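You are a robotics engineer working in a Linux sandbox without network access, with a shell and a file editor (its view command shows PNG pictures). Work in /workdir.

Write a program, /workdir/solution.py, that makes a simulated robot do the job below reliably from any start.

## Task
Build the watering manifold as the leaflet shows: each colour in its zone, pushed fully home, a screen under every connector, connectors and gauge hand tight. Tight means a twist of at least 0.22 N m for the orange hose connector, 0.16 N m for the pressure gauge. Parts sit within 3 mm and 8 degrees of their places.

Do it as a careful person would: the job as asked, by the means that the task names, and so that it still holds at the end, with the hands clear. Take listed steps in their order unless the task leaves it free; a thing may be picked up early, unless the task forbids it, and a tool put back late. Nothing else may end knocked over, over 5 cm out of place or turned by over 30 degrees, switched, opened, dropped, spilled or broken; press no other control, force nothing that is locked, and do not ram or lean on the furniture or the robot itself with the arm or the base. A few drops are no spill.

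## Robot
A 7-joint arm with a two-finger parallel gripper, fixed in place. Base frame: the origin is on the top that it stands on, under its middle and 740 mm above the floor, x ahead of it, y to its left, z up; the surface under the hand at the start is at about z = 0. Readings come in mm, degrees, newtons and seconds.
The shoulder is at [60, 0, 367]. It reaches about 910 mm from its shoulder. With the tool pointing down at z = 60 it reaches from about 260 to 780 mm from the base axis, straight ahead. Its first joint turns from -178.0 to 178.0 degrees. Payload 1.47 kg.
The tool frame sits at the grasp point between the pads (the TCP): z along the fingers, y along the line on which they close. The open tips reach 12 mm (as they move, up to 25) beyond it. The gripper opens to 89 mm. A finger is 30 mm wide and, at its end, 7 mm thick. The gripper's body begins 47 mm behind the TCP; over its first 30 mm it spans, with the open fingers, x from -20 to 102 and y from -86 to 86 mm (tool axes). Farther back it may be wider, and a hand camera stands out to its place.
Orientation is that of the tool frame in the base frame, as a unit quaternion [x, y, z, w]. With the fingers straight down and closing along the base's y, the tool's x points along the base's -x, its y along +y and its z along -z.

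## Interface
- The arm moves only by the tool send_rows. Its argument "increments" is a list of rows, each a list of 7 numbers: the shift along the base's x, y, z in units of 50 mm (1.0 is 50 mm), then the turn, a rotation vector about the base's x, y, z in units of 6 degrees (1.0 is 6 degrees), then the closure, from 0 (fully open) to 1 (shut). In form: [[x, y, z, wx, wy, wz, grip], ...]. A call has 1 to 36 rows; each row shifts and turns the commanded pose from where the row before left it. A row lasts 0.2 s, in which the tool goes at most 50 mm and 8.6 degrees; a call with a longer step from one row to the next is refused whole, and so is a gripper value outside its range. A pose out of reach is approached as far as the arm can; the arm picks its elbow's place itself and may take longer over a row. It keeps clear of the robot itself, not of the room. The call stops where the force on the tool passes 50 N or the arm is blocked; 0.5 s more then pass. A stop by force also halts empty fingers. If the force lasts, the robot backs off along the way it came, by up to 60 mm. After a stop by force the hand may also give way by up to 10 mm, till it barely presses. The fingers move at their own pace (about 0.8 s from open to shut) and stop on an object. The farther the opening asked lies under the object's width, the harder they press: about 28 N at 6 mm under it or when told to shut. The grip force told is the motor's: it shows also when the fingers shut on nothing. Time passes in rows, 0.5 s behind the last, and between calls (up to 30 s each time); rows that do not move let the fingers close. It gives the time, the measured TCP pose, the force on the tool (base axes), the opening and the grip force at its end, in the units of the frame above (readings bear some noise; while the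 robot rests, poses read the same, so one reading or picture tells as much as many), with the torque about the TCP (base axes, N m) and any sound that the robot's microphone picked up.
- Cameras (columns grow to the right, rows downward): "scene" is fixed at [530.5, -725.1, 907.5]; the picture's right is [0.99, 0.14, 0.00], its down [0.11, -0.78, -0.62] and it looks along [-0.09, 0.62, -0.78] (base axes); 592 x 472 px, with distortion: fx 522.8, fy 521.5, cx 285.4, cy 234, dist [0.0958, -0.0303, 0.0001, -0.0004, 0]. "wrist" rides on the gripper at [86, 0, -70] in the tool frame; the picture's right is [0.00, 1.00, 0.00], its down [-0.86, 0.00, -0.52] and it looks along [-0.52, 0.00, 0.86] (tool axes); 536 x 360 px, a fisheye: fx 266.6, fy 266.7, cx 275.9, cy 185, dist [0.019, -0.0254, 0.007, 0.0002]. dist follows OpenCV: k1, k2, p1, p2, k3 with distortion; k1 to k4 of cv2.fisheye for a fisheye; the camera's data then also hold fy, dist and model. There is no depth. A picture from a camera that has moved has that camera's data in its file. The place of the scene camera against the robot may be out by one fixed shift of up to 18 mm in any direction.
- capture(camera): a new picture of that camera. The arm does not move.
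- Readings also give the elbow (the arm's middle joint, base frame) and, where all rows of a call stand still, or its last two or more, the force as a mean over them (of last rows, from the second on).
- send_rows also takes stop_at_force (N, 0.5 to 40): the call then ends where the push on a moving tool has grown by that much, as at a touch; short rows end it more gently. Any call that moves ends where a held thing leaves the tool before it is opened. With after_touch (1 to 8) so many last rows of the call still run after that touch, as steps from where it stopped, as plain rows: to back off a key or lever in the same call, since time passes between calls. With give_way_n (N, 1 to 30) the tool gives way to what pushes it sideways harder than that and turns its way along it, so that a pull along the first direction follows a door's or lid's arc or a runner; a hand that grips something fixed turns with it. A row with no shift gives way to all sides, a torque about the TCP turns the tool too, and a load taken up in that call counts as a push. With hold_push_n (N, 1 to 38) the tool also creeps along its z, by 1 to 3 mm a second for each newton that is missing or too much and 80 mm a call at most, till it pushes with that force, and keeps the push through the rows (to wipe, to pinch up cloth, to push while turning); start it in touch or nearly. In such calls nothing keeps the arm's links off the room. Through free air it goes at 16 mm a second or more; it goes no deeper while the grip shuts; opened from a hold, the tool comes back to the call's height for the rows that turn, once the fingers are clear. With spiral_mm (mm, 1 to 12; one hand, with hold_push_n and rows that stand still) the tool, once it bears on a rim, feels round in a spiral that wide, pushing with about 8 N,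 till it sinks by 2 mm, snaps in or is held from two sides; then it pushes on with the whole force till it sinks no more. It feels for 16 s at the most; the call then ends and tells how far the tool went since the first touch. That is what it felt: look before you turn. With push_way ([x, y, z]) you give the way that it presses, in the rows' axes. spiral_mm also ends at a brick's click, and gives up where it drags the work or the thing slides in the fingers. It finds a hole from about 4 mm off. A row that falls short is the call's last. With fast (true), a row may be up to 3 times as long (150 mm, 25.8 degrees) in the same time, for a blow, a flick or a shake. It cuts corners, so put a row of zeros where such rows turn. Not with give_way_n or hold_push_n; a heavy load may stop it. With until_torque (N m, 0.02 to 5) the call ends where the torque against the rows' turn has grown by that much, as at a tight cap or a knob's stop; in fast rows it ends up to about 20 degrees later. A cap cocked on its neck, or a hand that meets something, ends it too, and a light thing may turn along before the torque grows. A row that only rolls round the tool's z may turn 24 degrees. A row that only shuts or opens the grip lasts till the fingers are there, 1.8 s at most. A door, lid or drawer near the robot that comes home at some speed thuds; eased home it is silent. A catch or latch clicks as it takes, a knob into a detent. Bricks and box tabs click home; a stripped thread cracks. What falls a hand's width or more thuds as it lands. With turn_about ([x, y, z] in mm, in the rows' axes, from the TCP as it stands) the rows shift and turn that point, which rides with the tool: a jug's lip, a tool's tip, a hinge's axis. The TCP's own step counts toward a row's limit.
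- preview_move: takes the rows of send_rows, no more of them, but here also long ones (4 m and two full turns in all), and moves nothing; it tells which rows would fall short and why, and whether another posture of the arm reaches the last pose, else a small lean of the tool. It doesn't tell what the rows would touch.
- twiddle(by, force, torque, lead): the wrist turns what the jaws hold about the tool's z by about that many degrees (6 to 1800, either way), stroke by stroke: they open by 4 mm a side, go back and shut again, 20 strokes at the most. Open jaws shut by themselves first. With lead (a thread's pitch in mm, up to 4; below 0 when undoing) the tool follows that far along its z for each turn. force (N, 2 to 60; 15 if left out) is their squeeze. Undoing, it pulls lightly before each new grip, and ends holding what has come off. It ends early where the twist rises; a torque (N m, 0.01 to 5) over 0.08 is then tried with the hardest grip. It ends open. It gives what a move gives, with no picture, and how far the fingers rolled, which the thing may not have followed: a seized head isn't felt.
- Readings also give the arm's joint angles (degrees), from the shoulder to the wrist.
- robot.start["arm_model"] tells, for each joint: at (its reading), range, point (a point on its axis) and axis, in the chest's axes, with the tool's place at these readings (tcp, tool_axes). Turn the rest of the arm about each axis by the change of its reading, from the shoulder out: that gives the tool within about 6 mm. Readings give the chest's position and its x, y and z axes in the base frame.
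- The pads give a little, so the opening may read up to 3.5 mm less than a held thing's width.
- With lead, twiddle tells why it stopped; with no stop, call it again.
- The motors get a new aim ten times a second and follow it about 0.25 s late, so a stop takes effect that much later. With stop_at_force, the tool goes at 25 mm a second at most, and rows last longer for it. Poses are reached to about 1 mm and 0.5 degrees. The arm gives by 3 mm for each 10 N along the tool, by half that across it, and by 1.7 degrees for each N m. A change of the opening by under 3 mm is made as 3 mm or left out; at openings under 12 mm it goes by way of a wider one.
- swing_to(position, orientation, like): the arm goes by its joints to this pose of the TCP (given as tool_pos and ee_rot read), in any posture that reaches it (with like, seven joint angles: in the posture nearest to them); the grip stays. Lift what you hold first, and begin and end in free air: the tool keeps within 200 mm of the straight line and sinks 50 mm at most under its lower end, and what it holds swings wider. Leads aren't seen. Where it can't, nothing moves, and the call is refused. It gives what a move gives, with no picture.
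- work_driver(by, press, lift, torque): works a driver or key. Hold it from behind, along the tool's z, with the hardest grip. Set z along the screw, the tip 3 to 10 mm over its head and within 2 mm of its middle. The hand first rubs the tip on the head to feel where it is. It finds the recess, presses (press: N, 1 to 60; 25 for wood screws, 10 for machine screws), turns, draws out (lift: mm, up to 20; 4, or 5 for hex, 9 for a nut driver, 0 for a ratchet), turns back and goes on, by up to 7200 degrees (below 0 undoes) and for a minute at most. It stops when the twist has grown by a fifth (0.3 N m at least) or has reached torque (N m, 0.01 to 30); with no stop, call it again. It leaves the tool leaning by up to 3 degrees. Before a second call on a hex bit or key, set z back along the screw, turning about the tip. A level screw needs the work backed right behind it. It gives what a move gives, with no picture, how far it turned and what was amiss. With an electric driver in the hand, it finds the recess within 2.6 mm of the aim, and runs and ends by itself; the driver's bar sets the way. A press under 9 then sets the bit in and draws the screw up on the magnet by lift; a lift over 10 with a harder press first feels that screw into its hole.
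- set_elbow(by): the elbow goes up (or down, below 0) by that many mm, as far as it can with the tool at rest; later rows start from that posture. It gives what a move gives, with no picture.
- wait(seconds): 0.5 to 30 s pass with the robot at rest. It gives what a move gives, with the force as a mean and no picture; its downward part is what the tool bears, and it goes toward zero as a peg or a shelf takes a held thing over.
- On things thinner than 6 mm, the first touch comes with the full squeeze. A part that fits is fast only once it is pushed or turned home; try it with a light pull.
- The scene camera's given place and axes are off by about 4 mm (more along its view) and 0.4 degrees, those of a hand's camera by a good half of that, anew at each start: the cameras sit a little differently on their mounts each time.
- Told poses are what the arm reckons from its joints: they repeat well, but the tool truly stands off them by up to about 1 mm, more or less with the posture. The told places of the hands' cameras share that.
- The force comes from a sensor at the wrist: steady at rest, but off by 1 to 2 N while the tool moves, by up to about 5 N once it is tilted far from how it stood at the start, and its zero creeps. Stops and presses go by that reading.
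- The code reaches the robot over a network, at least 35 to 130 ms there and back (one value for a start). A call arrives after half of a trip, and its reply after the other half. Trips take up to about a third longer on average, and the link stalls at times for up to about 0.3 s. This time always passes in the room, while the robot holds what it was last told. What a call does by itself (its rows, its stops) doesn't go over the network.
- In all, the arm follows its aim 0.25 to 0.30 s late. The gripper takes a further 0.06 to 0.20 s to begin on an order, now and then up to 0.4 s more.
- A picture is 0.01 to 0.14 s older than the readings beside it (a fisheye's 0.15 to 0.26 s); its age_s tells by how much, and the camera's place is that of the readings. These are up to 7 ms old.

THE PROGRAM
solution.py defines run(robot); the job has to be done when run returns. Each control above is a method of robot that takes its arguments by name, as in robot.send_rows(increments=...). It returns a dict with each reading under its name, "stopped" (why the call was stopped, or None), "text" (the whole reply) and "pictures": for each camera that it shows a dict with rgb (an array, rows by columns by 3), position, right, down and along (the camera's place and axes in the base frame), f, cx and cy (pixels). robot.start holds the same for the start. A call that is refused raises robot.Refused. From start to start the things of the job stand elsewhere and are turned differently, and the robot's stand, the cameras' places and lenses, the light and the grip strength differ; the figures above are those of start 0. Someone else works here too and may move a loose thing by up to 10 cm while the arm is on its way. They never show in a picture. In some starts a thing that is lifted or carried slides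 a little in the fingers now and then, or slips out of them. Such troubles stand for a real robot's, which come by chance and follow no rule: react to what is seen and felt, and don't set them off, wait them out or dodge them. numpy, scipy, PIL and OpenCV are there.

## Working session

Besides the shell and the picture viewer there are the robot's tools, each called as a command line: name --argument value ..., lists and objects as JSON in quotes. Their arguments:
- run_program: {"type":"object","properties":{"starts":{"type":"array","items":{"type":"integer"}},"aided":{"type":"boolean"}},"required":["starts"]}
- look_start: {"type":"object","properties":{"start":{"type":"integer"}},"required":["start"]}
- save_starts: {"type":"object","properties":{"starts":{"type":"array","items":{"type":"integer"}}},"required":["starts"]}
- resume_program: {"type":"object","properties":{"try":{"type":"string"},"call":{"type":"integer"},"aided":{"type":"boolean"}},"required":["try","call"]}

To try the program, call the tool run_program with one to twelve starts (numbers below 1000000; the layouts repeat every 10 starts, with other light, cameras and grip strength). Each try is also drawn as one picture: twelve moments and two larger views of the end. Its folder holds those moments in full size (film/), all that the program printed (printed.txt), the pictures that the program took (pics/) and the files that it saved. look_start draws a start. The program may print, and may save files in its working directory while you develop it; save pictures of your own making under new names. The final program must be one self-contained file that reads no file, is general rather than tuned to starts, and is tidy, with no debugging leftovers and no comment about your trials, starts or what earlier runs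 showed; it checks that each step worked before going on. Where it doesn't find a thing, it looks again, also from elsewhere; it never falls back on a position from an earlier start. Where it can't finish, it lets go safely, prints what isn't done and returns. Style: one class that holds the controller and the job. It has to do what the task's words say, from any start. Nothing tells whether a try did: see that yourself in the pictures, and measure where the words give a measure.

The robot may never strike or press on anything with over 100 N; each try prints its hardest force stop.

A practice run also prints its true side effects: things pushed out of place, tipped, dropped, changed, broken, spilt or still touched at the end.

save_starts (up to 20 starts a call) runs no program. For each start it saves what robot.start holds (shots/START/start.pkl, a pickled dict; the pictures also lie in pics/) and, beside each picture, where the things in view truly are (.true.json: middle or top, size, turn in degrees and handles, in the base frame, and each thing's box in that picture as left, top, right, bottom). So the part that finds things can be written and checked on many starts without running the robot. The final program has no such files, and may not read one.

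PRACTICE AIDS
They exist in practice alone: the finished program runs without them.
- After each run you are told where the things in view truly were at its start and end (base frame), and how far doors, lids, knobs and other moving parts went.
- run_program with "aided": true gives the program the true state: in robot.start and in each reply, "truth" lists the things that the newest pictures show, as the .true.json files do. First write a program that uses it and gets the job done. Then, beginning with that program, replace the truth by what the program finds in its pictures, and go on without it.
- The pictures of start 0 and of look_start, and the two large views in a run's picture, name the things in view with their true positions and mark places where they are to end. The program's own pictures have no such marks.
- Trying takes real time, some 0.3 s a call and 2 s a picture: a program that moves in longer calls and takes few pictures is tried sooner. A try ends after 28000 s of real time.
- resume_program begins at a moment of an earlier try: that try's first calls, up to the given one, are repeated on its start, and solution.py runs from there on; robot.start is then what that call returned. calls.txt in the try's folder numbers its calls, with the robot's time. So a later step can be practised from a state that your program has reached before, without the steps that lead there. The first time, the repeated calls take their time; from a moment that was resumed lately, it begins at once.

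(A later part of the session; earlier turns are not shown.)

```bash
cd /workdir && sed -n 1,560p solution.py
```

```text
"""Builds the three-zone watering manifold: gauge and risers, valves, screens, connectors.

Lengths are in mm and angles in degrees. A pose is a 4 x 4 matrix in the base frame.
A part's own z axis runs from its lower end to its upper end, as it is to be fitted;
a valve's x axis points to its handle. The manifold's frame lies on the table under
its middle: x from zone 1 to the gauge, y away from the labels, z up.
"""
from functools import partial
from types import SimpleNamespace

import cv2
import numpy as np
from scipy.optimize import least_squares
from scipy.sparse.csgraph import dijkstra
from scipy.spatial.transform import Rotation

X, Y, Z = np.eye(3)


def unit(v):
    v = np.asarray(v, float)
    return v / np.maximum(np.linalg.norm(v, axis=-1, keepdims=True), 1e-9)


def shift(x=0.0, y=0.0, z=0.0):
    """The pose of a shift; arrays give arrays of poses, here and below."""
    place = np.stack(np.broadcast_arrays(x, y, z), -1)
    pose = np.zeros(place.shape[:-1] + (4, 4)) + np.eye(4)
    pose[..., :3, 3] = place
    return pose


def turn(axis, degrees=1.0):
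    spin = np.asarray(axis, float) * np.asarray(degrees, float)[..., None]
    pose = np.zeros(spin.shape[:-1] + (4, 4)) + np.eye(4)
    pose[..., :3, :3] = Rotation.from_rotvec(spin.reshape(-1, 3), degrees=True).as_matrix().reshape(spin.shape + (3,))
    return pose


def moved(pose, centre, twists):
    """A pose after shifts, and turns about a centre, given as (..., 6)."""
    twists = np.asarray(twists, float)
    return shift(*np.moveaxis(centre + twists[..., :3], -1, 0)) @ turn(twists[..., 3:]) @ shift(*-centre) @ pose


def apply(pose, points):
    points = np.asarray(points, float)
    origin = pose[..., :3, 3] if points.ndim == 1 else pose[..., None, :3, 3]
    return points @ np.swapaxes(pose[..., :3, :3], -1, -2) + origin


def inverse(pose):
    return np.linalg.inv(pose)


def angle(a, b):
    return np.degrees(np.arccos(np.clip(np.sum(unit(a) * unit(b), axis=-1), -1, 1)))


def heading(v):
    return np.degrees(np.arctan2(v[1], v[0]))


def wrap(degrees):
    return (degrees + 180) % 360 - 180


def grid(*ranges):
    """All combinations of the values, as one flat array for each range."""
    return [a.ravel() for a in np.meshgrid(*ranges, indexing="ij")]


def hand(place, azimuth, lean=0.0):
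    """Tool pose at a place: fingers down, or leaning to point along the azimuth, the camera behind them."""
    return shift(*place) @ turn(Z, azimuth) @ turn(Y, 180 - np.asarray(lean))


class Setback(Exception):
    """A step did not work out; it may be tried again."""


class Builder:
    """The controller and the job."""

    FULL_GAP = 88.8
    # Balls that enclose the arm's links with all joints at zero: link, centre from the chest, radius.
    ARM_BALLS = [(1, 60, 0, -90, 60), (1, 60, 0, -10, 62),
                 (2, 60, 70, 10, 65), (2, 60, 65, 100, 65), (2, 60, 30, 180, 70), (3, 80, 5, 260, 65),
                 (4, 112, 20, 293, 60), (4, 112, -70, 293, 62), (4, 45, -70, 365, 65), (4, 35, 0, 385, 58),
                 (4, 35, 0, 445, 54), (5, 35, -5, 495, 52), (5, 35, -60, 565, 42), (5, 35, -48, 635, 52),
                 (5, 35, 15, 635, 52), (6, -41, 0, 632, 52), (6, -41, 0, 685, 46)]
    # The same for the gripper's body and its camera, in the tool frame.
    HAND_BALLS = [(0, 0, -170, 46), (0, -12, -135, 41), (0, 12, -135, 41), (2, -22, -100, 37), (2, 22, -100, 37),
                  (4, -32, -66, 26), (4, 0, -66, 26), (4, 32, -66, 26), (-36, 0, -88, 24), (-36, 0, -104, 24),
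                  (92, 0, -76, 24), (66, 0, -96, 13), (48, 0, -110, 13)]

    PORTS = (-120, -40, 40, 120)  # x of the three zones and of the gauge's port
    RIM = 72.0  # height of their mouths
    LABEL_Y, LABEL_Z = -36.0, 15.2
    LEAFLET_LEAN = 26.8
    BENCH = ((-240, 50), (-240, -200), (0, -210), (210, -200), (210, 50), (0, 60))  # spots to look at
    RISERS = {"white": 62, "grey": 76, "purple": 90}  # with their lengths, in the order of the zones
    # How far each part goes into what is under it: when home, while in the fingers, and at the least
    # before it is let go or turned; and the push that takes it that far.
    FITS = {"riser": SimpleNamespace(home=19, held=17, least=10, push=9),
            "valve": SimpleNamespace(home=19, held=15, least=7, push=13),
            "screen": SimpleNamespace(home=15.8, held=8, least=4, push=9),
            "connector": SimpleNamespace(home=12.7, held=10, least=2, push=9),
            "gauge": SimpleNamespace(home=10.5, held=8, least=0.2, push=9)}
    # The parts that are screwed on: the twist that counts as tight, the most turns that it can take to seat them,
    # and the push aside that keeps what is under them from turning along.
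    THREADS = {"gauge": SimpleNamespace(tight=0.16, turns=7, aside=0),
               "connector": SimpleNamespace(tight=0.22, turns=4, aside=17)}
    VALVES = ("red", "blue", "green")
    # Strong colours: hue, its tolerance and least strength, in the plane of log(R/G) and log(B/G).
    HUES = {"red": (-10, 22, 0.4), "orange": (-53, 16, 0.52), "green": (-144, 30, 0.28),
            "blue": (132, 25, 0.33), "purple": (57, 28, 0.22)}
    COLOURS = (*HUES, "white", "grey", "pale", "black", "dark", "wood", None)
    # Lightness and two contrasts of colour, from R, G and B.
    CHANNELS = np.array([[0.2, 0.2, 0.2], [1, -1, 0], [0.5, 0.5, -1]], np.float32).T

    def __init__(self, robot):
        self.robot, self.random = robot, np.random.default_rng(0)
        self.learn_arm()
        self.learn_shapes()
        self.loose, self.fitted = [], []
        self.held = self.in_hand = self.width = None  # the part in the fingers, its pose in the tool frame, its width
        self.retreat = None  # where the hand draws back to, while it is among things
        self.tops = {}  # for risers that have been tried the wrong way up: where their upper ends point
        self.misses = []  # poses of the tool at which a grasp failed
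        self.trail = []  # the postures that the arm has last swung to
        self.dead_ends = []  # postures to which no way was found
        self.heard = ""
        self.note(robot.start)
        self.aim, self.closure = self.pose.copy(), float(np.clip(1 - self.gap / self.FULL_GAP, 0, 1))
        self.camera = inverse(self.pose) @ self.view(robot.start["pictures"]["wrist"]).told
        self.mount = np.eye(4)  # how the hand's camera truly sits, against its told place
        self.manifold = self.leaflet = None

    # ---------------------------------------------------------------- the arm's geometry

    def learn_arm(self):
        """Takes the joints' axes, and the tool's pose, back to where all joints read zero."""
        model = self.robot.start["arm_model"]
        chest = shift(*self.robot.start["chest position"])
        points, axes = apply(chest, model["point"]), unit(model["axis"])
        tool = shift(*apply(chest, model["tcp"]))
        tool[:3, :3] = Rotation.from_matrix(np.array(model["tool_axes"]).T).as_matrix()
        for j in range(6, -1, -1):
            undo = shift(*points[j]) @ turn(axes[j], -model["at"][j]) @ shift(*-points[j])
            points[j:], axes[j:], tool = apply(undo, points[j:]), axes[j:] @ undo[:3, :3].T, undo @ tool
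        self.joint_points, self.joint_axes, self.tool_at_zero = points, axes, tool
        self.low, self.high = np.array(model["range"], float).T
        self.low[5] = max(self.low[5], -62)  # with the wrist bent back farther, a swing may end in another posture
        balls = np.array(self.ARM_BALLS, float)
        self.ball_link, self.ball_radius = balls[:, 0].astype(int) - 1, balls[:, 4]
        self.ball_centre = apply(chest, balls[:, 1:4])

    def links(self, joints):
        """For postures (n, 7): how each link has moved (n, 7, 4, 4), and the tool's poses."""
        a = np.radians(joints)[:, :, None, None]
        cross = np.cross(np.eye(3), self.joint_axes[:, None, :])
        moves = np.zeros((len(joints), 7, 4, 4))
        moves[..., :3, :3] = np.eye(3) + np.sin(a) * cross + (1 - np.cos(a)) * (cross @ cross)
        moves[..., :3, 3] = self.joint_points - (moves[..., :3, :3] @ self.joint_points[..., None])[..., 0]
        moves[..., 3, 3] = 1
        for j in range(1, 7):
            moves[:, j] = moves[:, j - 1] @ moves[:, j]
        return moves, moves[:, 6] @ self.tool_at_zero

    def jacobian(self, moves, tools):
        """The tool's shift (in units of 300 mm) and turn for a turn of each joint."""
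        axes = (moves[..., :3, :3] @ self.joint_axes[..., None])[..., 0]
        points = (moves[..., :3, :3] @ self.joint_points[..., None])[..., 0] + moves[..., :3, 3]
        return np.concatenate([np.cross(axes, tools[:, None, :3, 3] - points) / 300, axes], 2).transpose(0, 2, 1)

    def solve(self, poses, seeds, steps=40, settle=True):
        """Postures near the seeds that reach the poses, and which of them do."""
        joints = np.array(seeds, float)
        middle, half = (self.low + self.high) / 2, (self.high - self.low) / 2
        for step in range(steps + 1):
            moves, tools = self.links(joints)
            spin = Rotation.from_matrix(poses[:, :3, :3] @ tools[:, :3, :3].transpose(0, 2, 1)).as_rotvec()
            error = np.hstack([(poses[:, :3, 3] - tools[:, :3, 3]) / 300, spin])
            if step == steps:
                return joints, np.abs(error).max(1) < 1e-3
            jac = self.jacobian(moves, tools)
            drift = -0.25 * ((joints - middle) / half) ** 7 * (settle and step < steps - 6)
            error = error / np.maximum(1, 2 * np.linalg.norm(error, axis=1, keepdims=True))
            wanted = error[..., None] - jac @ drift[..., None]
            change = jac.transpose(0, 2, 1) @ np.linalg.solve(jac @ jac.transpose(0, 2, 1) + 1e-3 * np.eye(6), wanted)
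            change = np.degrees(change[..., 0] + drift)
            change /= np.maximum(1, np.abs(change).max(1, keepdims=True) / 30)
            joints = np.clip(joints + change, self.low + 2, self.high - 2)

    def spare_reach(self, tools):
        """How much longer the arm is than it has to be for each pose of the tool."""
        shoulder, elbow, wrist = self.joint_points[[1, 3, 5]]
        aside, _, behind = apply(inverse(self.tool_at_zero), wrist)
        x, y, z = np.moveaxis(((shoulder - tools[..., None, :3, 3]) @ tools[..., :3, :3])[..., 0, :], -1, 0)
        length = np.linalg.norm(elbow - shoulder) + np.linalg.norm(wrist - elbow)
        return length - np.hypot(np.hypot(x, y) - abs(aside), z - behind)

    @staticmethod
    def tip(gap):
        """How far the fingertips reach beyond the TCP at an opening."""
        return np.sqrt(55 ** 2 - (gap / 2 - 9) ** 2) - 29.9

    def finger_balls(self, gap):
        """Balls that fill the two fingers and their knuckles, in the tool frame."""
        tip, side = self.tip(gap), gap / 2
        balls = [(x, side + r, tip - back, r) for back, r in ((3.5, 3.5), (11, 4), (20, 4.5), (30, 5.5))
                 for x in np.linspace(r - 15, 15 - r, 4)]
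        balls += [(x, side + out, tip - 1, 1) for x in (-14, 14) for out in (1, 6)]
        balls += [(x, side + out, tip - back, 11) for out, back in ((14, 44), (27, 60)) for x in (-5, 5)]
        balls += [(0, (side + 61) / 2 + 8, (tip - 152) / 2, 16)]
        balls = np.array(balls, float)
        return np.vstack([balls, balls * [1, -1, 1, 1]])

    @staticmethod
    def solid(pose, half, radius=0.0):
        """A box about a pose, widened by a radius around its z axis: so also a cylinder."""
        return np.r_[inverse(pose)[:3].ravel(), half, radius]

    @staticmethod
    def distance(centres, radii, solids, most=60.0):
        """Least distance, up to a most, of sets of balls (n, m, 3) from the solids, for each set."""
        def gaps(points, solid):
            place = solid[:12].reshape(3, 4)
            out = np.abs(place[:, :3] @ points + place[:, 3:]) - solid[12:15, None]
            wide = np.hypot(np.maximum(out[0], 0), np.maximum(out[1], 0)) + np.minimum(np.maximum(out[0], out[1]), 0)
            wide -= solid[15]
            return np.hypot(np.maximum(wide, 0), np.maximum(out[2], 0)) + np.minimum(np.maximum(wide, out[2]), 0)

        centres, nearest = centres.astype(np.float32), np.full(len(centres), most)
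        middles = centres.mean(1)
        spans = (np.linalg.norm(centres - middles[:, None], axis=2) + radii).max(1)
        for solid in np.asarray(solids, np.float32):
            near = gaps(middles.T, solid) - spans < nearest
            if near.any():
                apart = gaps(centres[near].reshape(-1, 3).T, solid).reshape(near.sum(), -1) - radii
                nearest[near] = np.minimum(nearest[near], apart.min(1))
        return nearest

    def hand_room(self, poses, balls, solids, most=60.0):
        """Least distance from the solids of balls that ride with the tool, at each pose."""
        groups = np.sign(balls[:, 1]) * (balls[:, 3] < 12) * (1 + (balls[:, 3] > 6))
        rooms = [self.distance(apply(poses.reshape(-1, 4, 4), group[:, :3]), group[:, 3], solids, most)
                 for group in (balls[groups == k] for k in np.unique(groups))]
        return np.min(rooms, 0).reshape(poses.shape[:-2])

    def arm_balls(self, joints):
        """The centres of the arm's balls, and the tool's pose, in each posture."""
        moves, tools = self.links(joints)
        moves = moves[:, self.ball_link]
        return (moves[..., :3, :3] @ self.ball_centre[..., None])[..., 0] + moves[..., :3, 3], tools

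    def arm_room(self, joints, solids):
        """Least distance of the arm from the solids and from itself, in each posture."""
        arm, tools = self.arm_balls(joints)
        room = self.distance(arm[:, 3:], self.ball_radius[3:], solids)
        body = np.array(self.HAND_BALLS + [(0, -50, -30, 30), (0, 50, -30, 30)], float)
        centres = apply(tools, body[:, :3])
        for far, radii, near in ((centres, body[:, 3], slice(0, 12)),
                                 (arm[:, 12:], self.ball_radius[12:], slice(0, 5))):
            apart = np.linalg.norm(far[:, :, None] - arm[:, None, near], axis=3)
            room = np.minimum(room, (apart - radii[:, None] - self.ball_radius[near]).min((1, 2)) + 10)
        return room

    # ---------------------------------------------------------------- moving

    def note(self, reply):
        """Keeps the readings of a reply."""
        self.pose = shift(*reply["tool_pos"])
        self.pose[:3, :3] = Rotation.from_quat(reply["ee_rot"]).as_matrix()
        self.joints = np.array(reply["joint angles"], float)
        self.force = np.array(reply["contact_force"], float)
        self.twist = reply["torque"][2]
        self.gap = reply["finger_gap"]
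        self.heard += str(reply.get("heard", ""))
        if self.held is not None and (self.gap < 4 or "left the tool" in str(reply["stopped"])):
            kind, self.held, self.aim = self.held.kind, None, self.pose.copy()
            raise Setback(f"the {kind} slipped out of the fingers")
        return reply
< truncated lines 285-286 >
...elf, rows):
        return [[*(row[:3] / 50).tolist(), *(row[3:] / 6).tolist(), self.closure] for row in rows]

    def send(self, rows, **options):
        """Sends rows of (shift in mm, turn in degrees); tells why they were stopped, if they were."""
        rows = np.asarray(rows, float).reshape(-1, 6)
        for first in range(0, len(rows), 36):
            part = rows[first:first + 36]
            reply = self.note(self.robot.send_rows(increments=self.increments(part), **options))
            for row in part:
                place = self.aim[:3, 3] + row[:3]
                self.aim = turn(row[3:]) @ self.aim
                self.aim[:3, 3] = place
            if reply["stopped"] or options.keys() - {"stop_at_force"} or np.abs(self.aim - self.pose).max() > 4:
                self.aim = self.pose.copy()
            if reply["stopped"]:
                return reply["stopped"]
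        return None

    @staticmethod
    def between(start, end):
        """The shift and turn from one pose to another."""
        spin = Rotation.from_matrix(end[:3, :3] @ start[:3, :3].T).as_rotvec(degrees=True)
        return np.r_[end[:3, 3] - start[:3, 3], spin]

    def in_reach(self, pose):
        """Asks the robot whether it can go straight to a pose."""
        reply = self.robot.preview_move(increments=self.increments([self.between(self.aim, pose) / 6] * 6))
        return "fall short" not in reply["text"]

    def line(self, *poses, step=35.0, **options):
        """Straight moves through the poses."""
        rows, last = [], self.aim
        for pose in poses:
            change = self.between(last, pose)
            count = int(max(np.linalg.norm(change[:3]) / step, np.linalg.norm(change[3:]) / min(7.5, step))) + 1
            rows += [change / count] * count
            last = pose
        return self.send(rows, **options)

    def glide(self, *poses, step=35.0):
        """Straight moves through free air."""
        stopped = self.line(*poses, step=step)
        if stopped:
            raise Setback(stopped)

    def trim(self, pose):
        """Takes up what the arm is left short of a pose that it was sent to."""
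        for _ in range(2):
            change = self.between(self.pose, pose)
            if np.linalg.norm(change[:3]) < 0.45 and np.linalg.norm(change[3:]) < 0.35:
                break
            self.send([np.clip(change, -4, 4)])
        self.aim = pose

    def open_to(self, gap):
        closure = float(np.clip(1 - gap / self.FULL_GAP, 0, 1))
        if closure != self.closure:
            self.closure = closure
            self.send(np.zeros((3, 6)))

    def riding(self, gap=None):
        """Balls for all that rides with the tool: body, fingers and the held part."""
        balls = [self.HAND_BALLS, self.finger_balls(self.gap if gap is None else gap)]
        if self.held is not None and gap is None:
            balls.append(self.part_balls(self.held.kind, self.in_hand))
        return np.vstack(balls)

    def follow(self, joints, ways):
        """The postures (n, m, 7) that the arm goes through along ways of poses (n, m, 4, 4), and which work."""
        track, good = [], np.ones(len(joints), bool)
        for k in range(ways.shape[1]):
            ahead, reached = self.solve(ways[:, k], joints, steps=6, settle=False)
            good &= reached & (np.abs(ahead - joints).max(1) < 25)
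            joints = ahead
            track.append(joints)
        return np.stack(track, 1), good

    def strain(self, joints):
        """How awkward postures are: near the joints' limits, near a singularity, or twisted."""
        margin = np.minimum(joints - self.low, self.high - joints)
        least = np.linalg.svd(self.jacobian(*self.links(joints)), compute_uv=False)[:, -1]
        return ((np.maximum(0, 30 - margin) / 12) ** 2).sum(1) + (np.maximum(0, 0.25 - least) / 0.09) ** 2 \
            + (joints[:, 2] / 80) ** 2 + (joints[:, 4] / 130) ** 4 + (np.minimum(0, joints[:, 1] + 30) / 40) ** 2

    def choose(self, ways, costs, start=None, count=40):
        """Of ways (n, m, 4, 4) that suit the hand, the one that suits the arm best: cost, index, first posture."""
        start = self.joints if start is None else start
        solids, best = self.solids(), None
        order = np.argsort(costs)
        order = order[np.isfinite(np.asarray(costs)[order])]
        order = order[self.random.random(len(order)) * np.arange(len(order)) < 200]  # ever fewer of the worse ones
        for first in range(0, len(order), count):
            if best is not None and best[0] < costs[order[first]] + 2.5:
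                break
            index = np.repeat(order[first:first + count], 12)
            wrist = ways[index, 0, :3, 3] - 250 * ways[index, 0, :3, 2] - self.joint_points[0]
            seeds = self.random.normal([0, 10, 0, 115, 0, 45, 0], [10, 20, 30, 20, 55, 45, 90], (len(index), 7))
            seeds[:, 0] += heading(wrist.T) - 0.7 * seeds[:, 2]
            seeds[::12] = start
            joints, good = self.solve(ways[index, 0], np.clip(seeds, self.low + 15, self.high - 15))
            index, joints = index[good], joints[good]
            if not len(index):
                continue
            track, good = self.follow(joints, ways[index])
            flat = track.reshape(-1, 7)
            room = self.arm_room(flat, solids).reshape(len(index), -1).min(1)
            total = np.asarray(costs)[index] + self.strain(flat).reshape(len(index), -1).max(1) \
                + (np.maximum(0, 50 - room) / 20) ** 2 + np.linalg.norm(joints - start, axis=1) / 200
            total += 2 * (np.abs(joints[:, 1]) < 3)  # upright, the first and the third joint cannot be told apart
            total += sum(10 * (np.abs(joints - posture)[:, :6].max(1) < 30) for posture in self.dead_ends)
            total[~good | (room < 10)] = np.inf
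            k = np.argmin(total)
            if np.isfinite(total[k]) and (best is None or total[k] < best[0]):
                best = total[k], index[k], joints[k]
        return best

    def go(self, ways, costs):
        """Swings to the start of the best of the ways, and returns that way."""
        for _ in range(3):  # the postures are tried at random
            best = self.choose(ways, costs)
            if best is not None:
                self.travel(best[2])
                return ways[best[1]]
        raise Setback("the arm cannot get there")

    def pitch(self, joints):
        """How far the fingers point up in each posture, from -1 to 1."""
        return self.links(joints)[1][:, 2, 2]

    def hazard(self, joints):
        """How ill postures suit a swing: the fingers should not point up, and a held part should have
        a short way to fall, on to the free table."""
        tools = inverse(self.manifold) @ self.links(joints)[1]
        x, y, z = tools[:, :3, 3].T
        fall = (z / 170) ** 4 + 4 * ((np.abs(x + 38) > 290) | (np.abs(y + 150) > 250))
        return 20 * np.maximum(0, tools[:, 2, 2] + 0.1) + fall * (self.held is not None)

    def route(self, goal):
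        """Postures to swing through on the way to a goal, clear of all that is known."""
        solids, balls = self.solids(), self.riding()

        def room(joints):
            return np.minimum(self.arm_room(joints, solids), self.hand_room(self.links(joints)[1], balls, solids))

        ends = np.array([self.joints, goal])
        end_room, end_tools = room(ends), self.links(ends)[1]

        def clear(a, b, margin=40):
            joints = a + np.linspace(0, 1, int(np.abs(b - a).max() / 3) + 3)[:, None] * (b - a)
            away = np.abs(joints[:, None] - ends).max(2)
            return np.all(room(joints) >= np.minimum(margin, (end_room - 3 + margin / 80 * away).min(1)))

        if clear(*ends) and self.pitch(ends.mean(0)[None]) < 0:
            return [goal]
        exits = (60, 0), (130, 0), (220, 0), (20, 40), (60, 110)  # up, and back along the fingers
        lifted = np.array([shift(z=up) @ tool @ shift(z=-back) for up, back in exits for tool in end_tools])
        lifted = self.solve(lifted, np.tile(ends, (len(exits), 1)), steps=15)[0]
        for spread, margin in ((15, 40), (30, 40), (55, 30), (25, 20), (0, 15), (0, 7)):
            picks = self.random.integers(0, len(exits), (2, 70))
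            mix = self.random.random((70, 1))
            nodes = mix * lifted[2 * picks[0]] + (1 - mix) * lifted[2 * picks[1] + 1]
            nodes[20:] += self.random.normal(0, spread, (50, 7))
            nodes = np.clip(nodes, self.low + 22, self.high - 22)
            nodes = nodes[(self.strain(nodes) < 8) & (room(nodes) > margin + 10) & (self.pitch(nodes) < -0.2)]
            if not spread:
                nodes = [*nodes[:10], *self.grope(ends, partial(clear, margin=margin))]
            way = self.shortest(np.vstack([ends, lifted, *self.trail, *nodes]), partial(clear, margin=margin))
            if way:
                return way
        self.dead_ends.append(goal)
        raise Setback("no clear way for the arm")

    def shortest(self, nodes, clear):
        """The best clear way from the first posture to the second, through any of the others; or None."""
        cost = np.linalg.norm(nodes[:, None] - nodes, axis=2) + 30
        cost *= 1 + self.hazard((nodes[:, None] + nodes).reshape(-1, 7) / 2).reshape(cost.shape)
        checked = {}
        for _ in range(40000 // len(nodes)):
            length, before = dijkstra(cost, indices=1, return_predecessors=True)
            if not np.isfinite(length[0]):
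                break
            path = [0]
            while path[-1] != 1:
                path.append(before[path[-1]])
            for a, b in zip(path, path[1:]):
                if (a, b) not in checked:
                    checked[a, b] = checked[b, a] = clear(nodes[a], nodes[b])
                if not checked[a, b]:
                    cost[a, b] = cost[b, a] = 0
                    break
            else:
                return list(nodes[path[1:]])
        return None

    def grope(self, ends, clear):
        """Postures that lead through a tight place: short steps branch out from both ends till they meet."""
        trees = [[[end]] for end in ends]
        for _ in range(3000):
            trees.reverse()
            target = np.clip(self.random.normal(self.random.choice(ends), 45), self.low + 10, self.high - 10)
            branch = min(trees[0], key=lambda branch: np.linalg.norm(branch[-1] - target))
            node = branch[-1] + self.random.uniform(8, 30) * unit(target - branch[-1])
            if self.pitch(node[None]) < max(-0.2, self.pitch(ends).max()) and clear(branch[-1], node):
                trees[0].append(branch + [node])
                other = min(trees[1], key=lambda branch: np.linalg.norm(branch[-1] - node))
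                if clear(node, other[-1]):
                    return branch[1:] + [node] + other[1:]
        return []

    def travel(self, goal):
        """Swings the arm to a posture, and plans anew if it ends up in another one."""
        for _ in range(3):
            if all(self.swing_in_legs(posture) for posture in self.route(goal)):
                return
        self.dead_ends.append(goal)
        raise Setback("the arm does not take the planned posture")

    def swing_in_legs(self, posture, depth=0):
        """Goes straight in the joints, in legs over which the tool neither bows out nor sinks far."""
        start, share = self.joints, np.linspace(0, 1, 9)[:, None]
        path = self.links(start + share * (posture - start))[1][:, :3, 3]
        bow = np.linalg.norm(path - path[0] - share * (path[-1] - path[0]), axis=1).max()
        sink = min(path[0, 2], path[-1, 2]) - path[:, 2].min()
        if np.abs(posture - start).max() < 110 and bow < 120 and sink < 25:
            try:
                return self.swing(posture)
            except self.robot.Refused:
                pass
        return depth < 4 and all(self.swing_in_legs(part, depth + 1) for part in ((start + posture) / 2, posture))

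    def swing(self, posture):
        tool = self.links(posture[None])[1][0]
        reply = self.note(self.robot.swing_to(position=tool[:3, 3].tolist(), like=posture.tolist(),
                                              orientation=Rotation.from_matrix(tool[:3, :3]).as_quat().tolist()))
        self.aim, self.trail = self.pose.copy() if reply["stopped"] else tool, [*self.trail[-11:], self.joints]
        if reply["stopped"]:
            raise Setback(reply["stopped"])
        return np.abs(self.joints - posture).max() < 20

    # ---------------------------------------------------------------- the things

    def shape(self, colour, height, bodies, grips, tilts, rolls=(0,), tipping=()):
        """A kind of thing made of round bodies, each with the x of its axis and a profile.

        A profile runs from the middle below, up the wall, to the middle on top, as (radius, height,
        colour of the next stretch). Grips are stretches (from, to, radius) that the pads can hold.
        The thing can rest at each of the tilts, rolled about its axis by any of the rolls. Let go at
        a tipping tilt, it falls into a rest from which it can be fitted.
        """
        skin, cylinders, profiles = [], [], []
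        for x, profile in bodies:
            corners = np.array([p[:2] for p in profile], float)
            colours = np.array([self.COLOURS.index(p[2]) for p in profile[:-1]])
            normals = unit(np.diff(corners, axis=0))[:, ::-1] * [1, -1]
            profiles.append(SimpleNamespace(x=x, corners=corners, colours=colours, normals=normals))
            for a, b, (out, up), paint in zip(corners, corners[1:], normals, colours):
                area = np.pi * (a[0] + b[0]) * np.linalg.norm(b - a)
                count = max(int(area / (1.1 * corners[:, 0].max() + 6)), 8)
                r, s = (a + (np.arange(count)[:, None] + 0.5) / count * (b - a)).T
                cos, sin = np.cos(2.39996 * np.arange(count)), np.sin(2.39996 * np.arange(count))
                skin.append(np.stack(np.broadcast_arrays(x + r * cos, r * sin, s, out * cos, out * sin, up,
                                                         area * r / r.sum(), paint), 1))
                steps = np.linspace(a, b, int(abs(b[0] - a[0]) / 2) + 2) if b[1] > a[1] else []
                cylinders += [(x, p[1], q[1], max(p[0], q[0])) for p, q in zip(steps, steps[1:])]
        skin = np.vstack(skin)
        main = profiles[0]
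        return SimpleNamespace(points=skin[:, :3], normals=skin[:, 3:6], areas=skin[:, 6],
                               colours=skin[:, 7].astype(int), colour=self.COLOURS.index(colour), height=height,
                               profiles=profiles, cylinders=cylinders, grips=grips, tilts=tilts, rolls=rolls,
                               tipping=tipping, length=main.corners[-1, 1], radius=main.corners[:, 0].max(),
                               middle=np.average(skin[:, :3], 0, skin[:, 6]) * Z)

    def learn_shapes(self):
        shapes = self.shapes = {}
```

```bash
cd /workdir && sed -n 560,930p solution.py
```

```text
        shapes = self.shapes = {}
        for c, length in self.RISERS.items():
            tube = [(0, 0, None), (10.7, 0, c), (13.2, 0, c), (13.2, length, c), (10.7, length, None),
                    (0, length, None)]
            shapes[c + " riser"] = self.shape(c, 13, [(0, tube)], [(0, length, 13.3)], (90, 0))
        for c in self.VALVES:
            body = [(0, 0, None), (14.3, 0, c), (16.8, 0, c), (16.8, 19, c), (19.3, 26.7, c), (19.3, 40.3, c),
                    (14.4, 52.3, c), (12.7, 52.3, c), (12.7, 65.8, c), (9, 65.8, None), (0, 65.8, None)]
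            handle = [(0, 18.3, "black"), (4.7, 18.3, "black"), (4.7, 50.4, "black"), (0, 50.4, None)]
            grips = [(0, 19, 16.8), (25, 42, 19.4), (53, 66, 13)]
            shapes[c + " valve"] = self.shape(c, 18, [(0, body), (29.5, handle)], grips, (90, 0, 180),
                                              (60, 100, 140, 180, 220, 260, 300))
            shapes[c + " valve"].cylinders.append((21.5, 28, 40.6, 6.3))  # the handle's stem
        c = "orange"
        nut = [(0, 0, None), (13, 0, c), (15.8, 0, c), (16.5, 1, c), (16.5, 15.4, c), (9.9, 17.3, c), (9.9, 22.2, c),
               (7.7, 22.2, c), (7.7, 39, c), (6.8, 40.1, c), (4.2, 40.1, None), (0, 40.1, None)]
        grips = [(0, 15.5, 17.3), (23, 40, 8)]
        shapes["connector"] = self.shape(c, 15, [(0, nut)], grips, (0, 90, 111, 180), tipping=(27,))
        cone = [(0, 0, None), (3.6, 0, None), (7.7, 15.8, "red"), (12.2, 15.8, "red"), (12.2, 18.2, "red"),
                (7, 18.2, "black"), (0, 18.2, None)]
        grips = [(13, 18, 12.4), (2, 11, 6.5)]
        shapes["screen"] = self.shape("red", 17, [(0, cone)], grips, (0, 61, 180), tipping=(103,))
        c = "dark"
        case = [(0, 0, None), (6.5, 0, None), (6.5, 11, None), (8, 11, None), (8, 22.2, c), (23.7, 22.2, c),
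                (23.7, 38, c), (24.9, 39, c), (24.9, 42.5, c), (22.9, 42.5, "pale"), (0, 42.5, None)]
        shapes["gauge"] = self.shape(c, 30, [(0, case)], [(22, 42.5, 24.7)], (0, 52, 90, 180))

    def rest(self, shape, tilt, roll=0.0):
        """The pose of a thing that rests at a tilt with its middle over the origin."""
        pose = turn(Y, tilt) @ turn(Z, roll) @ shift(*-shape.middle)
        return shift(z=-self.lowest(shape, pose)) @ pose

    @staticmethod
    def lowest(shape, pose):
        level = np.hypot(pose[2, 0], pose[2, 1])
        return min((pose[2, 3] + pose[2, 0] * p.x + pose[2, 2] * p.corners[:, 1] - level * p.corners[:, 0]).min()
                   for p in shape.profiles)

    def part_solids(self, kind, pose):
        return [self.solid(pose @ shift(x, 0, (low + high) / 2), (0, 0, (high - low) / 2), radius)
                for x, low, high, radius in self.shapes[kind].cylinders]

    def part_balls(self, kind, pose):
        """Balls that fill a part."""
        return np.array([[*apply(pose, (x, 0, s)), radius] for x, low, high, radius in self.shapes[kind].cylinders
                         for s in np.linspace(low, high, int((high - low) / radius) + 3)[1:-1]])

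    def fixtures(self):
        """What stands on the bench besides the parts and may hide them, as solids."""
        at, solid = self.manifold, self.solid
        things = [solid(at @ shift(z=35) @ turn(Y, 90), (0, 0, 187), 18.5)]
        things += [solid(at @ shift(x, 0, self.RIM / 2), (0, 0, self.RIM / 2), 17.5) for x in self.PORTS]
        things += [solid(at @ shift(x, self.LABEL_Y, 14), (31, 11, 1.2)) for x in self.PORTS]
        things += [solid(at @ shift(x, -120, 12.5), (0, 0, 12.5), 10.5) for x in (-100, -50, 0, 80)]
        leaflet = (at @ shift(0, 131), 240) if self.leaflet is None else (self.leaflet, 212)
        for foot, half in (leaflet, (at @ shift(-760, 150), 245)):  # the leaflet, and a chart like it
            things.append(solid(foot @ turn(X, -self.LEAFLET_LEAN) @ shift(0, 3, 148), (half, 4, 150)))
            things.append(solid(foot @ shift(0, 100), (half, 96, 3)))
        return things + self.stand()

    def stand(self):
        """The robot's own plate, pedestal, pole and column, with the margin that it keeps around the column."""
        return [self.solid(shift(0, 52, 85), (137, 185, 16)), self.solid(shift(z=35), (0, 0, 35), 135),
                self.solid(shift(-90, 180, 500), (0, 0, 500), 40), self.solid(shift(60, 0, 175), (0, 0, 65), 88)]

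    def solids(self, *without):
        """All that the arm keeps clear of: table, wall, boards, tubes, what lies off the table, fixtures and parts."""
        if self.manifold is None:
            return self.stand() + [self.solid(shift(z=-500), (3e3, 3e3, 700))]
        at, solid = self.manifold, self.solid
        things = [solid(at @ shift(z=-500), (3e3, 3e3, 500)), solid(at @ shift(0, 850), (3e3, 500, 3e3)),
                  solid(at @ shift(0, 0, 7.5), (191, 51, 7.5)), solid(at @ shift(0, -120, 3), (136, 26, 3)),
                  solid(at @ shift(-390, 22, 6), (53, 175, 7)), solid(at @ shift(-770, 0, 38), (295, 150, 38)),
                  solid(at @ shift(1295), (1e3, 1e3, 2)), solid(at @ shift(1420), (1e3, 1e3, 45))]
        for part in self.loose + self.fitted:
            if not any(part is other for other in without):
                things += self.part_solids(part.kind, part.pose)
        return things + self.fixtures()

    # ---------------------------------------------------------------- seeing

    def view(self, picture, mount=np.eye(4)):
        """A picture with its camera, and for each colour how surely (-1 to 1) each pixel has it."""
        told = shift(*picture["position"])
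        told[:3, :3] = Rotation.from_matrix(np.array([picture[k] for k in ("right", "down", "along")]).T).as_matrix()
        rgb = np.asarray(picture["rgb"], np.float32)[..., :3]
        log = np.log(cv2.GaussianBlur(rgb, (0, 0), 0.6) + 8)
        tint = np.dstack([log[..., 0] - log[..., 1], log[..., 2] - log[..., 1], log.mean(2)])
        wood, samples = np.array([0.16, -0.28, 4.95]), tint[::3, ::3]  # the table's wood sets the white balance
        for within in (0.15, 0.1, 0.07, 0.07):
            like = samples[(np.linalg.norm(samples[..., :2] - wood[:2], axis=2) < within) & (samples[..., 2] > 4)]
            wood = np.median(like, 0) if len(like) > 300 else wood
        u, v, light = np.moveaxis(tint - (wood - [0.15, -0.28, 0]).astype(np.float32), 2, 0)
        strength, hue = np.hypot(u, v), np.degrees(np.arctan2(v, u))
        maps = [np.minimum((strength - least) / 0.1, (within - np.abs(wrap(hue - centre))) / 6)
                for centre, within, least in self.HUES.values()]
        plain = np.maximum(0.18 - strength, 0.16 - np.hypot(u - 0.04, v + 0.06)) / 0.05  # or tinted by the table
        black = np.maximum(np.minimum(plain, (-0.5 - light) / 0.15),
                           np.minimum((-0.85 - light) / 0.15, (0.45 - strength) / 0.1))
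        pale = np.minimum(plain, (light + 0.99) / 0.15)
        maps += [np.minimum(plain, (light + 0.25) / 0.2), np.minimum(pale, (0.05 - light) / 0.15), pale,
                 black, np.maximum(black, np.minimum((0.3 - strength) / 0.05, (-0.15 - light) / 0.15)),
                 (0.17 - np.hypot(u - 0.17, v + 0.33)) / 0.05, np.zeros_like(u)]
        colours = np.clip(maps, -1, 1)
        colours[:, [0, -1]] = colours[:, :, [0, -1]] = 0
        return SimpleNamespace(rgb=rgb, colours=colours, told=told, pose=told @ mount, lens=picture,
                               hidden=np.pad(np.zeros(np.subtract(u.shape, 2), bool), 1, constant_values=True))

    def look(self):
        """A picture from the hand at rest."""
        self.note(self.robot.wait(seconds=0.5))
        view = self.view(self.robot.capture(camera="wrist")["pictures"]["wrist"], self.mount)
        view.tool, view.gap, view.joints = self.pose, self.gap, self.joints
        return view

    @staticmethod
    def project(view, points):
        lens, k = view.lens, view.lens["dist"]
        q = (points - view.pose[:3, 3]) @ view.pose[:3, :3]
        r = np.hypot(q[..., 0], q[..., 1]) + 1e-9
        off_axis = np.arctan2(r, q[..., 2])
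        if lens["model"] == "fisheye":
            t, k = np.minimum(off_axis, 1.5), k[::-1]
        else:
            t, k = np.tan(np.minimum(off_axis, 0.85)), [k[4], k[1], k[0]]
        scale = t * np.polyval([*k, 1], t * t) / r
        return q[..., :2] * scale[..., None] * [lens["f"], lens["fy"]] + [lens["cx"], lens["cy"]]

    @staticmethod
    def cells(view, pixels):
        """The rows and columns of pixels, kept inside the picture."""
        height, width = view.hidden.shape
        return (np.clip(pixels[..., 1] + 0.5, 0, height - 1).astype(int),
                np.clip(pixels[..., 0] + 0.5, 0, width - 1).astype(int))

    def hide(self, view, bench=True, margin=2):
        """Leaves out of a view the robot and, with bench, all but the bare table and the loose parts."""
        around = np.radians(np.arange(0, 360, 15))
        ring = np.stack([np.cos(around), np.sin(around), 0 * around], 1)
        square = np.clip(ring * np.sqrt(2), -1, 1)
        arm = np.c_[self.arm_balls(view.joints[None])[0][0], self.ball_radius][:12]
        fingers = np.vstack([self.finger_balls(view.gap), self.HAND_BALLS[5:8]])
        mask = np.zeros(view.hidden.shape, np.uint8)
        outlines = []
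        if bench:
            for beyond, height in ((0, 0), (45, 20)):
                table = apply(self.manifold, square * [328 + beyond, 365 + beyond, 0] + [-38, -68, height])
                mask = cv2.fillPoly(np.ones_like(mask), [self.project(view, table).round().astype(np.int32)], 0)
                view.colours[len(self.HUES):, mask > 0] = 0  # the floor and the tubes are grey and white too
            for solid in self.fixtures() + [s for part in self.fitted for s in self.part_solids(part.kind, part.pose)]:
                points = square * solid[12:15] + ring * solid[15] + np.linspace(-1, 1, 7)[:, None, None] * solid[14] * Z
                outlines.append(apply(inverse(np.r_[solid[:12], 0, 0, 0, 1].reshape(4, 4)), points.reshape(-1, 3)))
        for *centre, radius in np.vstack([arm, np.c_[apply(view.tool, fingers[:, :3]), fingers[:, 3] + margin]]):
            outlines.append(centre + radius * np.vstack([ring, ring[:, [2, 0, 1]], ring[:, [1, 2, 0]]]))
        for points in outlines:
            if angle(points - view.pose[:3, 3], view.pose[:3, 2]).min() < 75:
                cv2.fillConvexPoly(mask, cv2.convexHull(self.project(view, points).round().astype(np.int32)), 1)
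        view.hidden |= cv2.dilate(mask, np.ones((3, 3))).astype(bool) | (view.rgb.max(2) < 4)
        view.colours[:, view.hidden] = 0
        return view

    def cover(self, shape, poses, views):
        """For each pose: the area over which the views show the thing's colours less that over
        which they show others, and the area in sight."""
        shown = in_sight = 0
        points = shape.points
        for view in views:
            rays = unit((view.pose[:3, 3] - poses[:, None, :3, 3]) @ poses[:, :3, :3] - points)
            areas = np.maximum((rays * shape.normals).sum(2), 0) * shape.areas
            for body in shape.profiles if len(shape.profiles) > 1 else []:  # one body may hide the other
                along = ((body.x * X - points) * rays)[..., :2].sum(2) / (1.0001 - rays[..., 2] ** 2)
                areas[(along > 0) & self.within(body, points + along[..., None] * rays, -0.5)] = 0
            rows, columns = self.cells(view, self.project(view, apply(poses, points)))
            shown += (areas * view.colours[shape.colours, rows, columns]).sum(1)
            in_sight += (areas * ~view.hidden[rows, columns] * (shape.colours < len(self.COLOURS) - 1)).sum(1)
        return shown / len(views), in_sight / len(views)

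    def search(self, shape, poses, views, freedoms):
        """The pose that suits the views best, by trying the poses and ever smaller moves of the best."""
        for scale in (1, 0.7, 0.45, 0.3, 0.15, 0.08):
            best = poses[np.argsort(-self.cover(shape, poses, views)[0])[:2 + int(6 * scale)]]
            poses = [moved(pose, apply(pose, shape.middle),
                           self.random.normal(0, scale, (22, len(freedoms(pose)))) @ freedoms(pose))
                     for pose in best]
            poses = np.vstack([best, *poses])
        return poses[np.argmax(self.cover(shape, poses, views)[0])]

    def likeness(self, shape, pose, views):
        """How well (1 at best) the views show the thing there, and no more of its colour around it."""
        shown, area = self.cover(shape, pose[None], views)
        spill = []
        for view in views:
            inner, outer = (cv2.fillConvexPoly(np.zeros(view.hidden.shape, np.uint8), cv2.convexHull(
                self.project(view, apply(pose, shape.points + grow * shape.normals)).round().astype(np.int32)), 1)
                for grow in (2.5, 10))
            spill += [0, *view.colours[shape.colour][(outer > inner) & ~view.hidden].clip(0)]
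        return float(shown[0] / (area[0] + shape.areas.sum() / 60) - 1.5 * np.mean(spill))

    @staticmethod
    def within(body, points, margin):
        """Which points lie inside a round body that is widened by a margin."""
        radii = np.interp(points[..., 2], *body.corners.T[::-1], -99, -99)
        return np.hypot(points[..., 0] - body.x, points[..., 1]) < radii + margin

    def outline(self, shape, eye):
        """Points on the edges of a thing as seen from an eye in its frame, the edges' directions and colours."""
        found = []
        for body in shape.profiles:
            ex, ey, ez = eye - body.x * X
            toward, away = np.arctan2(ey, ex), np.hypot(ex, ey)
            for k, ((r, s), (out, up), colour) in enumerate(zip(body.corners, body.normals, body.colours)):
                if r > 0:  # the ring between two stretches, where they part in colour or one faces away
                    around = np.linspace(0, 2 * np.pi, int(2.5 * r) + 8, endpoint=False)
                    before, after = (n[0] * (away * np.cos(around - toward) - r) + n[1] * (ez - s) > 0
                                     for n in body.normals[k - 1:k + 1])
                    keep = (before != after) | (before & (colour != body.colours[k - 1]))
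                    colours = np.where(before & after, min(colour, body.colours[k - 1]),
                                       np.where(after, colour, body.colours[k - 1]))
                    cos, sin = np.cos(around), np.sin(around)
                    ring = np.broadcast_arrays(body.x + r * cos, r * sin, s, -sin, cos, 0, colours)
                    found.append(np.stack(ring, 1)[keep])
                rise = body.corners[k + 1] - body.corners[k]
                side = (r - up / out * (ez - s)) / (away + 1e-9) if out > 0.3 else 1
                if abs(side) < 1:  # the two lines along which the wall turns away
                    r, s = (body.corners[k] + np.linspace(0, 1, int(rise[1] / 2.5) + 3)[1:-1, None] * rise).T
                    for around in toward + np.arccos(side) * np.array([1, -1]):
                        cos, sin = np.cos(around), np.sin(around)
                        line = np.broadcast_arrays(body.x + r * cos, r * sin, s, -up * cos, -up * sin, out, colour)
                        found.append(np.stack(line, 1))
        found = np.vstack(found)
        sight = found[:, None, :3] + unit(eye - found[:, None, :3]) * np.geomspace(1, 60, 14)[:, None]
        for body in shape.profiles:
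            clear = ~self.within(body, sight, -0.3).any(1)
            found, sight = found[clear], sight[clear]
        return found[:, :3], found[:, 3:6], found[:, 6].astype(int)

    def edges(self, view, points, directions, colours, reach, channels):
        """Looks across each point's edge for the steepest change: its pixel, the way across, and a weight."""
        pixels = self.project(view, points)
        across = unit(self.project(view, points + 0.1 * directions) - pixels)[:, ::-1] * [1, -1]
        steps = np.arange(-reach - 1.5, reach + 1.6, 0.5)
        strips = (pixels[:, None] + steps[:, None] * across[:, None]).astype(np.float32)
        values = cv2.remap(view.rgb, strips[..., 0], strips[..., 1], cv2.INTER_LINEAR) @ channels
        slope = np.linalg.norm(values[:, 4:] - values[:, :-4], axis=2)
        crests = slope[:, 1:-1] >= np.maximum(slope[:, :-2], slope[:, 2:])
        peaks = crests * slope[:, 1:-1] * np.exp(-0.5 * (steps[3:-3] / reach) ** 2)
        best = peaks.argmax(1)
        before, top, after = (slope[np.arange(len(best)), best + k] for k in range(3))
        offset = steps[3:-3][best] + np.clip(0.25 * (after - before) / (2 * top - before - after + 1e-6), -0.3, 0.3)
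        pixels = pixels + offset[:, None] * across
        beside = self.cells(view, pixels[:, None] + np.array([-2.5, -1.5, 1.5, 2.5])[:, None] * across[:, None])
        valid = (view.colours[(colours[:, None], *beside)].max(1) > 0) & ~view.hidden[beside].any(1)
        return pixels, across, valid * np.clip((peaks.max(1) - 8) / 25, 0, 1)

    def adjust(self, pixels_of, edges, start, tolerance):
        """The parameters, each about 1 in size, that put the model's pixels on the edges found."""
        found, across, weight = (np.concatenate(column) for column in zip(*edges))

        def misfit(x):
            error = weight * ((pixels_of(x) - found) * across).sum(1) / tolerance
            return np.r_[0.6 * error / np.sqrt(1 + error ** 2 / 4), x]

        return least_squares(misfit, start, method="lm", x_scale=0.1, max_nfev=12 * len(start) + 12, xtol=1e-4).x

    def refine(self, shape, pose, views, freedoms):
        """Fits the thing's outline to the edges in the views, moving it by the freedoms (k, 6) alone."""
        centre, x = apply(pose, shape.middle), np.zeros(len(freedoms))
        for reach in (4, 3, 2, 1.5):
            now = moved(pose, centre, x @ freedoms)
            lines = [self.outline(shape, apply(inverse(now), view.pose[:3, 3])) for view in views]
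            edges = [self.edges(view, apply(now, points), directions @ now[:3, :3].T, colours, reach, self.CHANNELS)
                     for view, (points, directions, colours) in zip(views, lines)]

            def pixels_of(x):
                trial = moved(pose, centre, x @ freedoms)
                return np.vstack([self.project(view, apply(trial, line[0])) for view, line in zip(views, lines)])

            x = self.adjust(pixels_of, edges, x, reach / 5)
        return moved(pose, centre, x @ freedoms)

    def on_edges(self, shape, poses, view):
        """For poses close to the first: the share of the thing's outline that runs along edges in the view."""
        image = cv2.GaussianBlur(np.sqrt(view.rgb) * 20, (0, 0), 0.8) @ self.CHANNELS
        slope = np.gradient(image, axis=1) + 1j * np.gradient(image, axis=0)
        grain = (slope ** 2).sum(2) / ((np.abs(slope) ** 2).sum(2) + 9) * ~view.hidden
        grain = cv2.GaussianBlur(grain.real, (0, 0), 1) + 1j * cv2.GaussianBlur(grain.imag, (0, 0), 1)
        points, directions, _ = self.outline(shape, apply(inverse(poses[0]), view.pose[:3, 3]))
        pixels = self.project(view, apply(poses, points))
        along = unit(self.project(view, apply(poses[0], points + 0.1 * directions)) - pixels[0]) @ [1, -1j]
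        return -(grain[self.cells(view, pixels)] * along ** 2).real.mean(1)

    def peaks(self, views, colours, frame, reach, size, count):
        """Places on the level of a frame, within reach of its origin, where the views show most of the colours."""
        step = max(size / 4, reach / 300)
        along = np.arange(-reach, reach, step)
        points = apply(frame, np.stack([*grid(along, along), np.zeros(len(along) ** 2)], 1))
        total = weights = 0
        for view in views:
            cells = self.cells(view, self.project(view, points))
            weight = ~view.hidden[cells] / ((points - view.pose[:3, 3]) ** 2).sum(1) ** 2
            total += weight * view.colours[colours].max(0)[cells].clip(0)
            weights += weight
        share = cv2.GaussianBlur((total / (weights + 1e-20)).reshape(len(along), -1), (0, 0), size / step / 2)
        top = ((share >= cv2.dilate(share, np.ones((9, 9)))) & (share > 0.08)).ravel()
        return points[top][np.argsort(-share.ravel()[top])[:count]]

    # ---------------------------------------------------------------- finding the manifold

    def aim_camera(self, point, distance, unlike=(), rolled=None, slants=(8, 22, 36, 50)):
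        """Takes the camera to where it sees a point: if it can, from that distance and from another side
        than the views unlike."""
        slant, around, roll, farther = grid(slants, np.arange(0, 360, 45), np.arange(0, 360, 30), (0, 30, 70, 130))
        sides = shift(*point) @ turn(Z, around) @ turn(Y, slant)
        cameras = sides @ turn(Z, roll - around) @ shift(z=distance + farther) @ turn(X, 170)
        tools, sights = cameras @ inverse(self.camera), cameras[:, :3, 3] - point
        solids = self.solids()
        blocked = self.distance(np.linspace(point + 55 * unit(sights), point + sights, 24, axis=1), 0, solids) < 15
        costs = (slant / 30) ** 2 + (angle(tools[:, :3, 2], -Z) / 45) ** 2 + 6 * blocked + farther / 12
        for view in unlike:
            costs += np.maximum(0, 35 - angle(sights, view.pose[:3, 3] - point)) / 5
        if rolled is not None:
            costs += np.abs(wrap(roll - rolled)) / 20
        room = self.hand_room(tools, self.riding(), solids)
        costs += np.maximum(0, 50 - room) / 15
        self.go(tools[:, None], np.where((room > 25) & (self.spare_reach(tools) > 8), costs, np.inf))
        return self.look()

    def pattern(self, marks):
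        """A thing known only by some spots on it and around it: (x, y, z, colour, weight)."""
        return SimpleNamespace(points=np.array([m[:3] for m in marks], float), normals=np.tile(Z, (len(marks), 1)),
                               colours=np.array([self.COLOURS.index(m[3]) for m in marks]),
                               areas=np.array([m[4] for m in marks]), profiles=[], middle=np.zeros(3))

    def spot_manifold(self, views):
        """Looks for the row of labels in front of the white pipe: how well it is seen, and its frame."""
        marks = [(x + 23 + dx, self.LABEL_Y + dy, self.LABEL_Z, colour, 1.2)
                 for x, colour in zip(self.PORTS, self.VALVES) for dx in (-2, 2) for dy in (-3, 3)]
        marks += [(x + dx, self.LABEL_Y + dy, self.LABEL_Z, "wood", 0.5)
                  for x in self.PORTS for dx in (-40, 40) for dy in (-6, 6)]
        marks += [(x, y, 0, "wood", 0.5) for x in range(-160, 161, 40) for y in (-65, -80)]
        marks += [(x, y, 45, "white", 0.6) for x in range(-170, 171, 20) for y in (-8, 4)]
        shape = self.pattern(marks)
        poses = [shift(*place) @ turn(Z, np.arange(0, 360, 3)) @ shift(-x - 23, -self.LABEL_Y, -self.LABEL_Z)
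                 for x, colour in zip(self.PORTS, self.VALVES)
                 for place in self.peaks(views, [self.COLOURS.index(colour)], shift(z=self.LABEL_Z), 900, 8, 25)]
        if not poses:
            return 0.0, None
        pose = self.search(shape, np.vstack(poses), views, lambda pose: np.diag([3, 3, 0, 0, 0, 1.5]))
        shown, area = self.cover(shape, pose[None], views)
        return shown[0] / (area[0] + 5), pose

    def find_manifold(self):
        """First roughly, from the scene camera or with the hand turned about; then from close by."""
        for _ in range(8):
            views = [self.view(self.robot.capture(camera="scene")["pictures"]["scene"]), self.look()]
            seen, pose = max((self.spot_manifold([view]) for view in views), key=lambda found: found[0])
            if seen > 0.4:
                self.manifold = pose
                seen, pose = self.spot_manifold([self.aim_camera(apply(pose, (0, -50, 0)), 360)])
                if seen > 0.4:
                    self.manifold = pose
                    return
            self.manifold = None
            self.glide(self.aim @ turn(Z, self.random.uniform(-120, 120) / 2 - self.joints[6] / 2) @ shift(z=-15))
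        raise Setback("the manifold is not to be seen")

    def calibrate(self, views):
        """Fits the manifold's place and the camera's seat on the hand to the labels' edges in all views."""
        rim = [(x + dx, dy, 1, 0) for x in self.PORTS for dx in range(-25, 14, 4) for dy in (-10.1, 10.1)]
        rim += [(x, dy, 0, 1) for x in (*np.subtract(self.PORTS, 30.2), self.PORTS[3] + 30.2) for dy in range(-6, 7, 2)]
        points = np.array([(x, self.LABEL_Y + dy, self.LABEL_Z) for x, dy, _, _ in rim])
```

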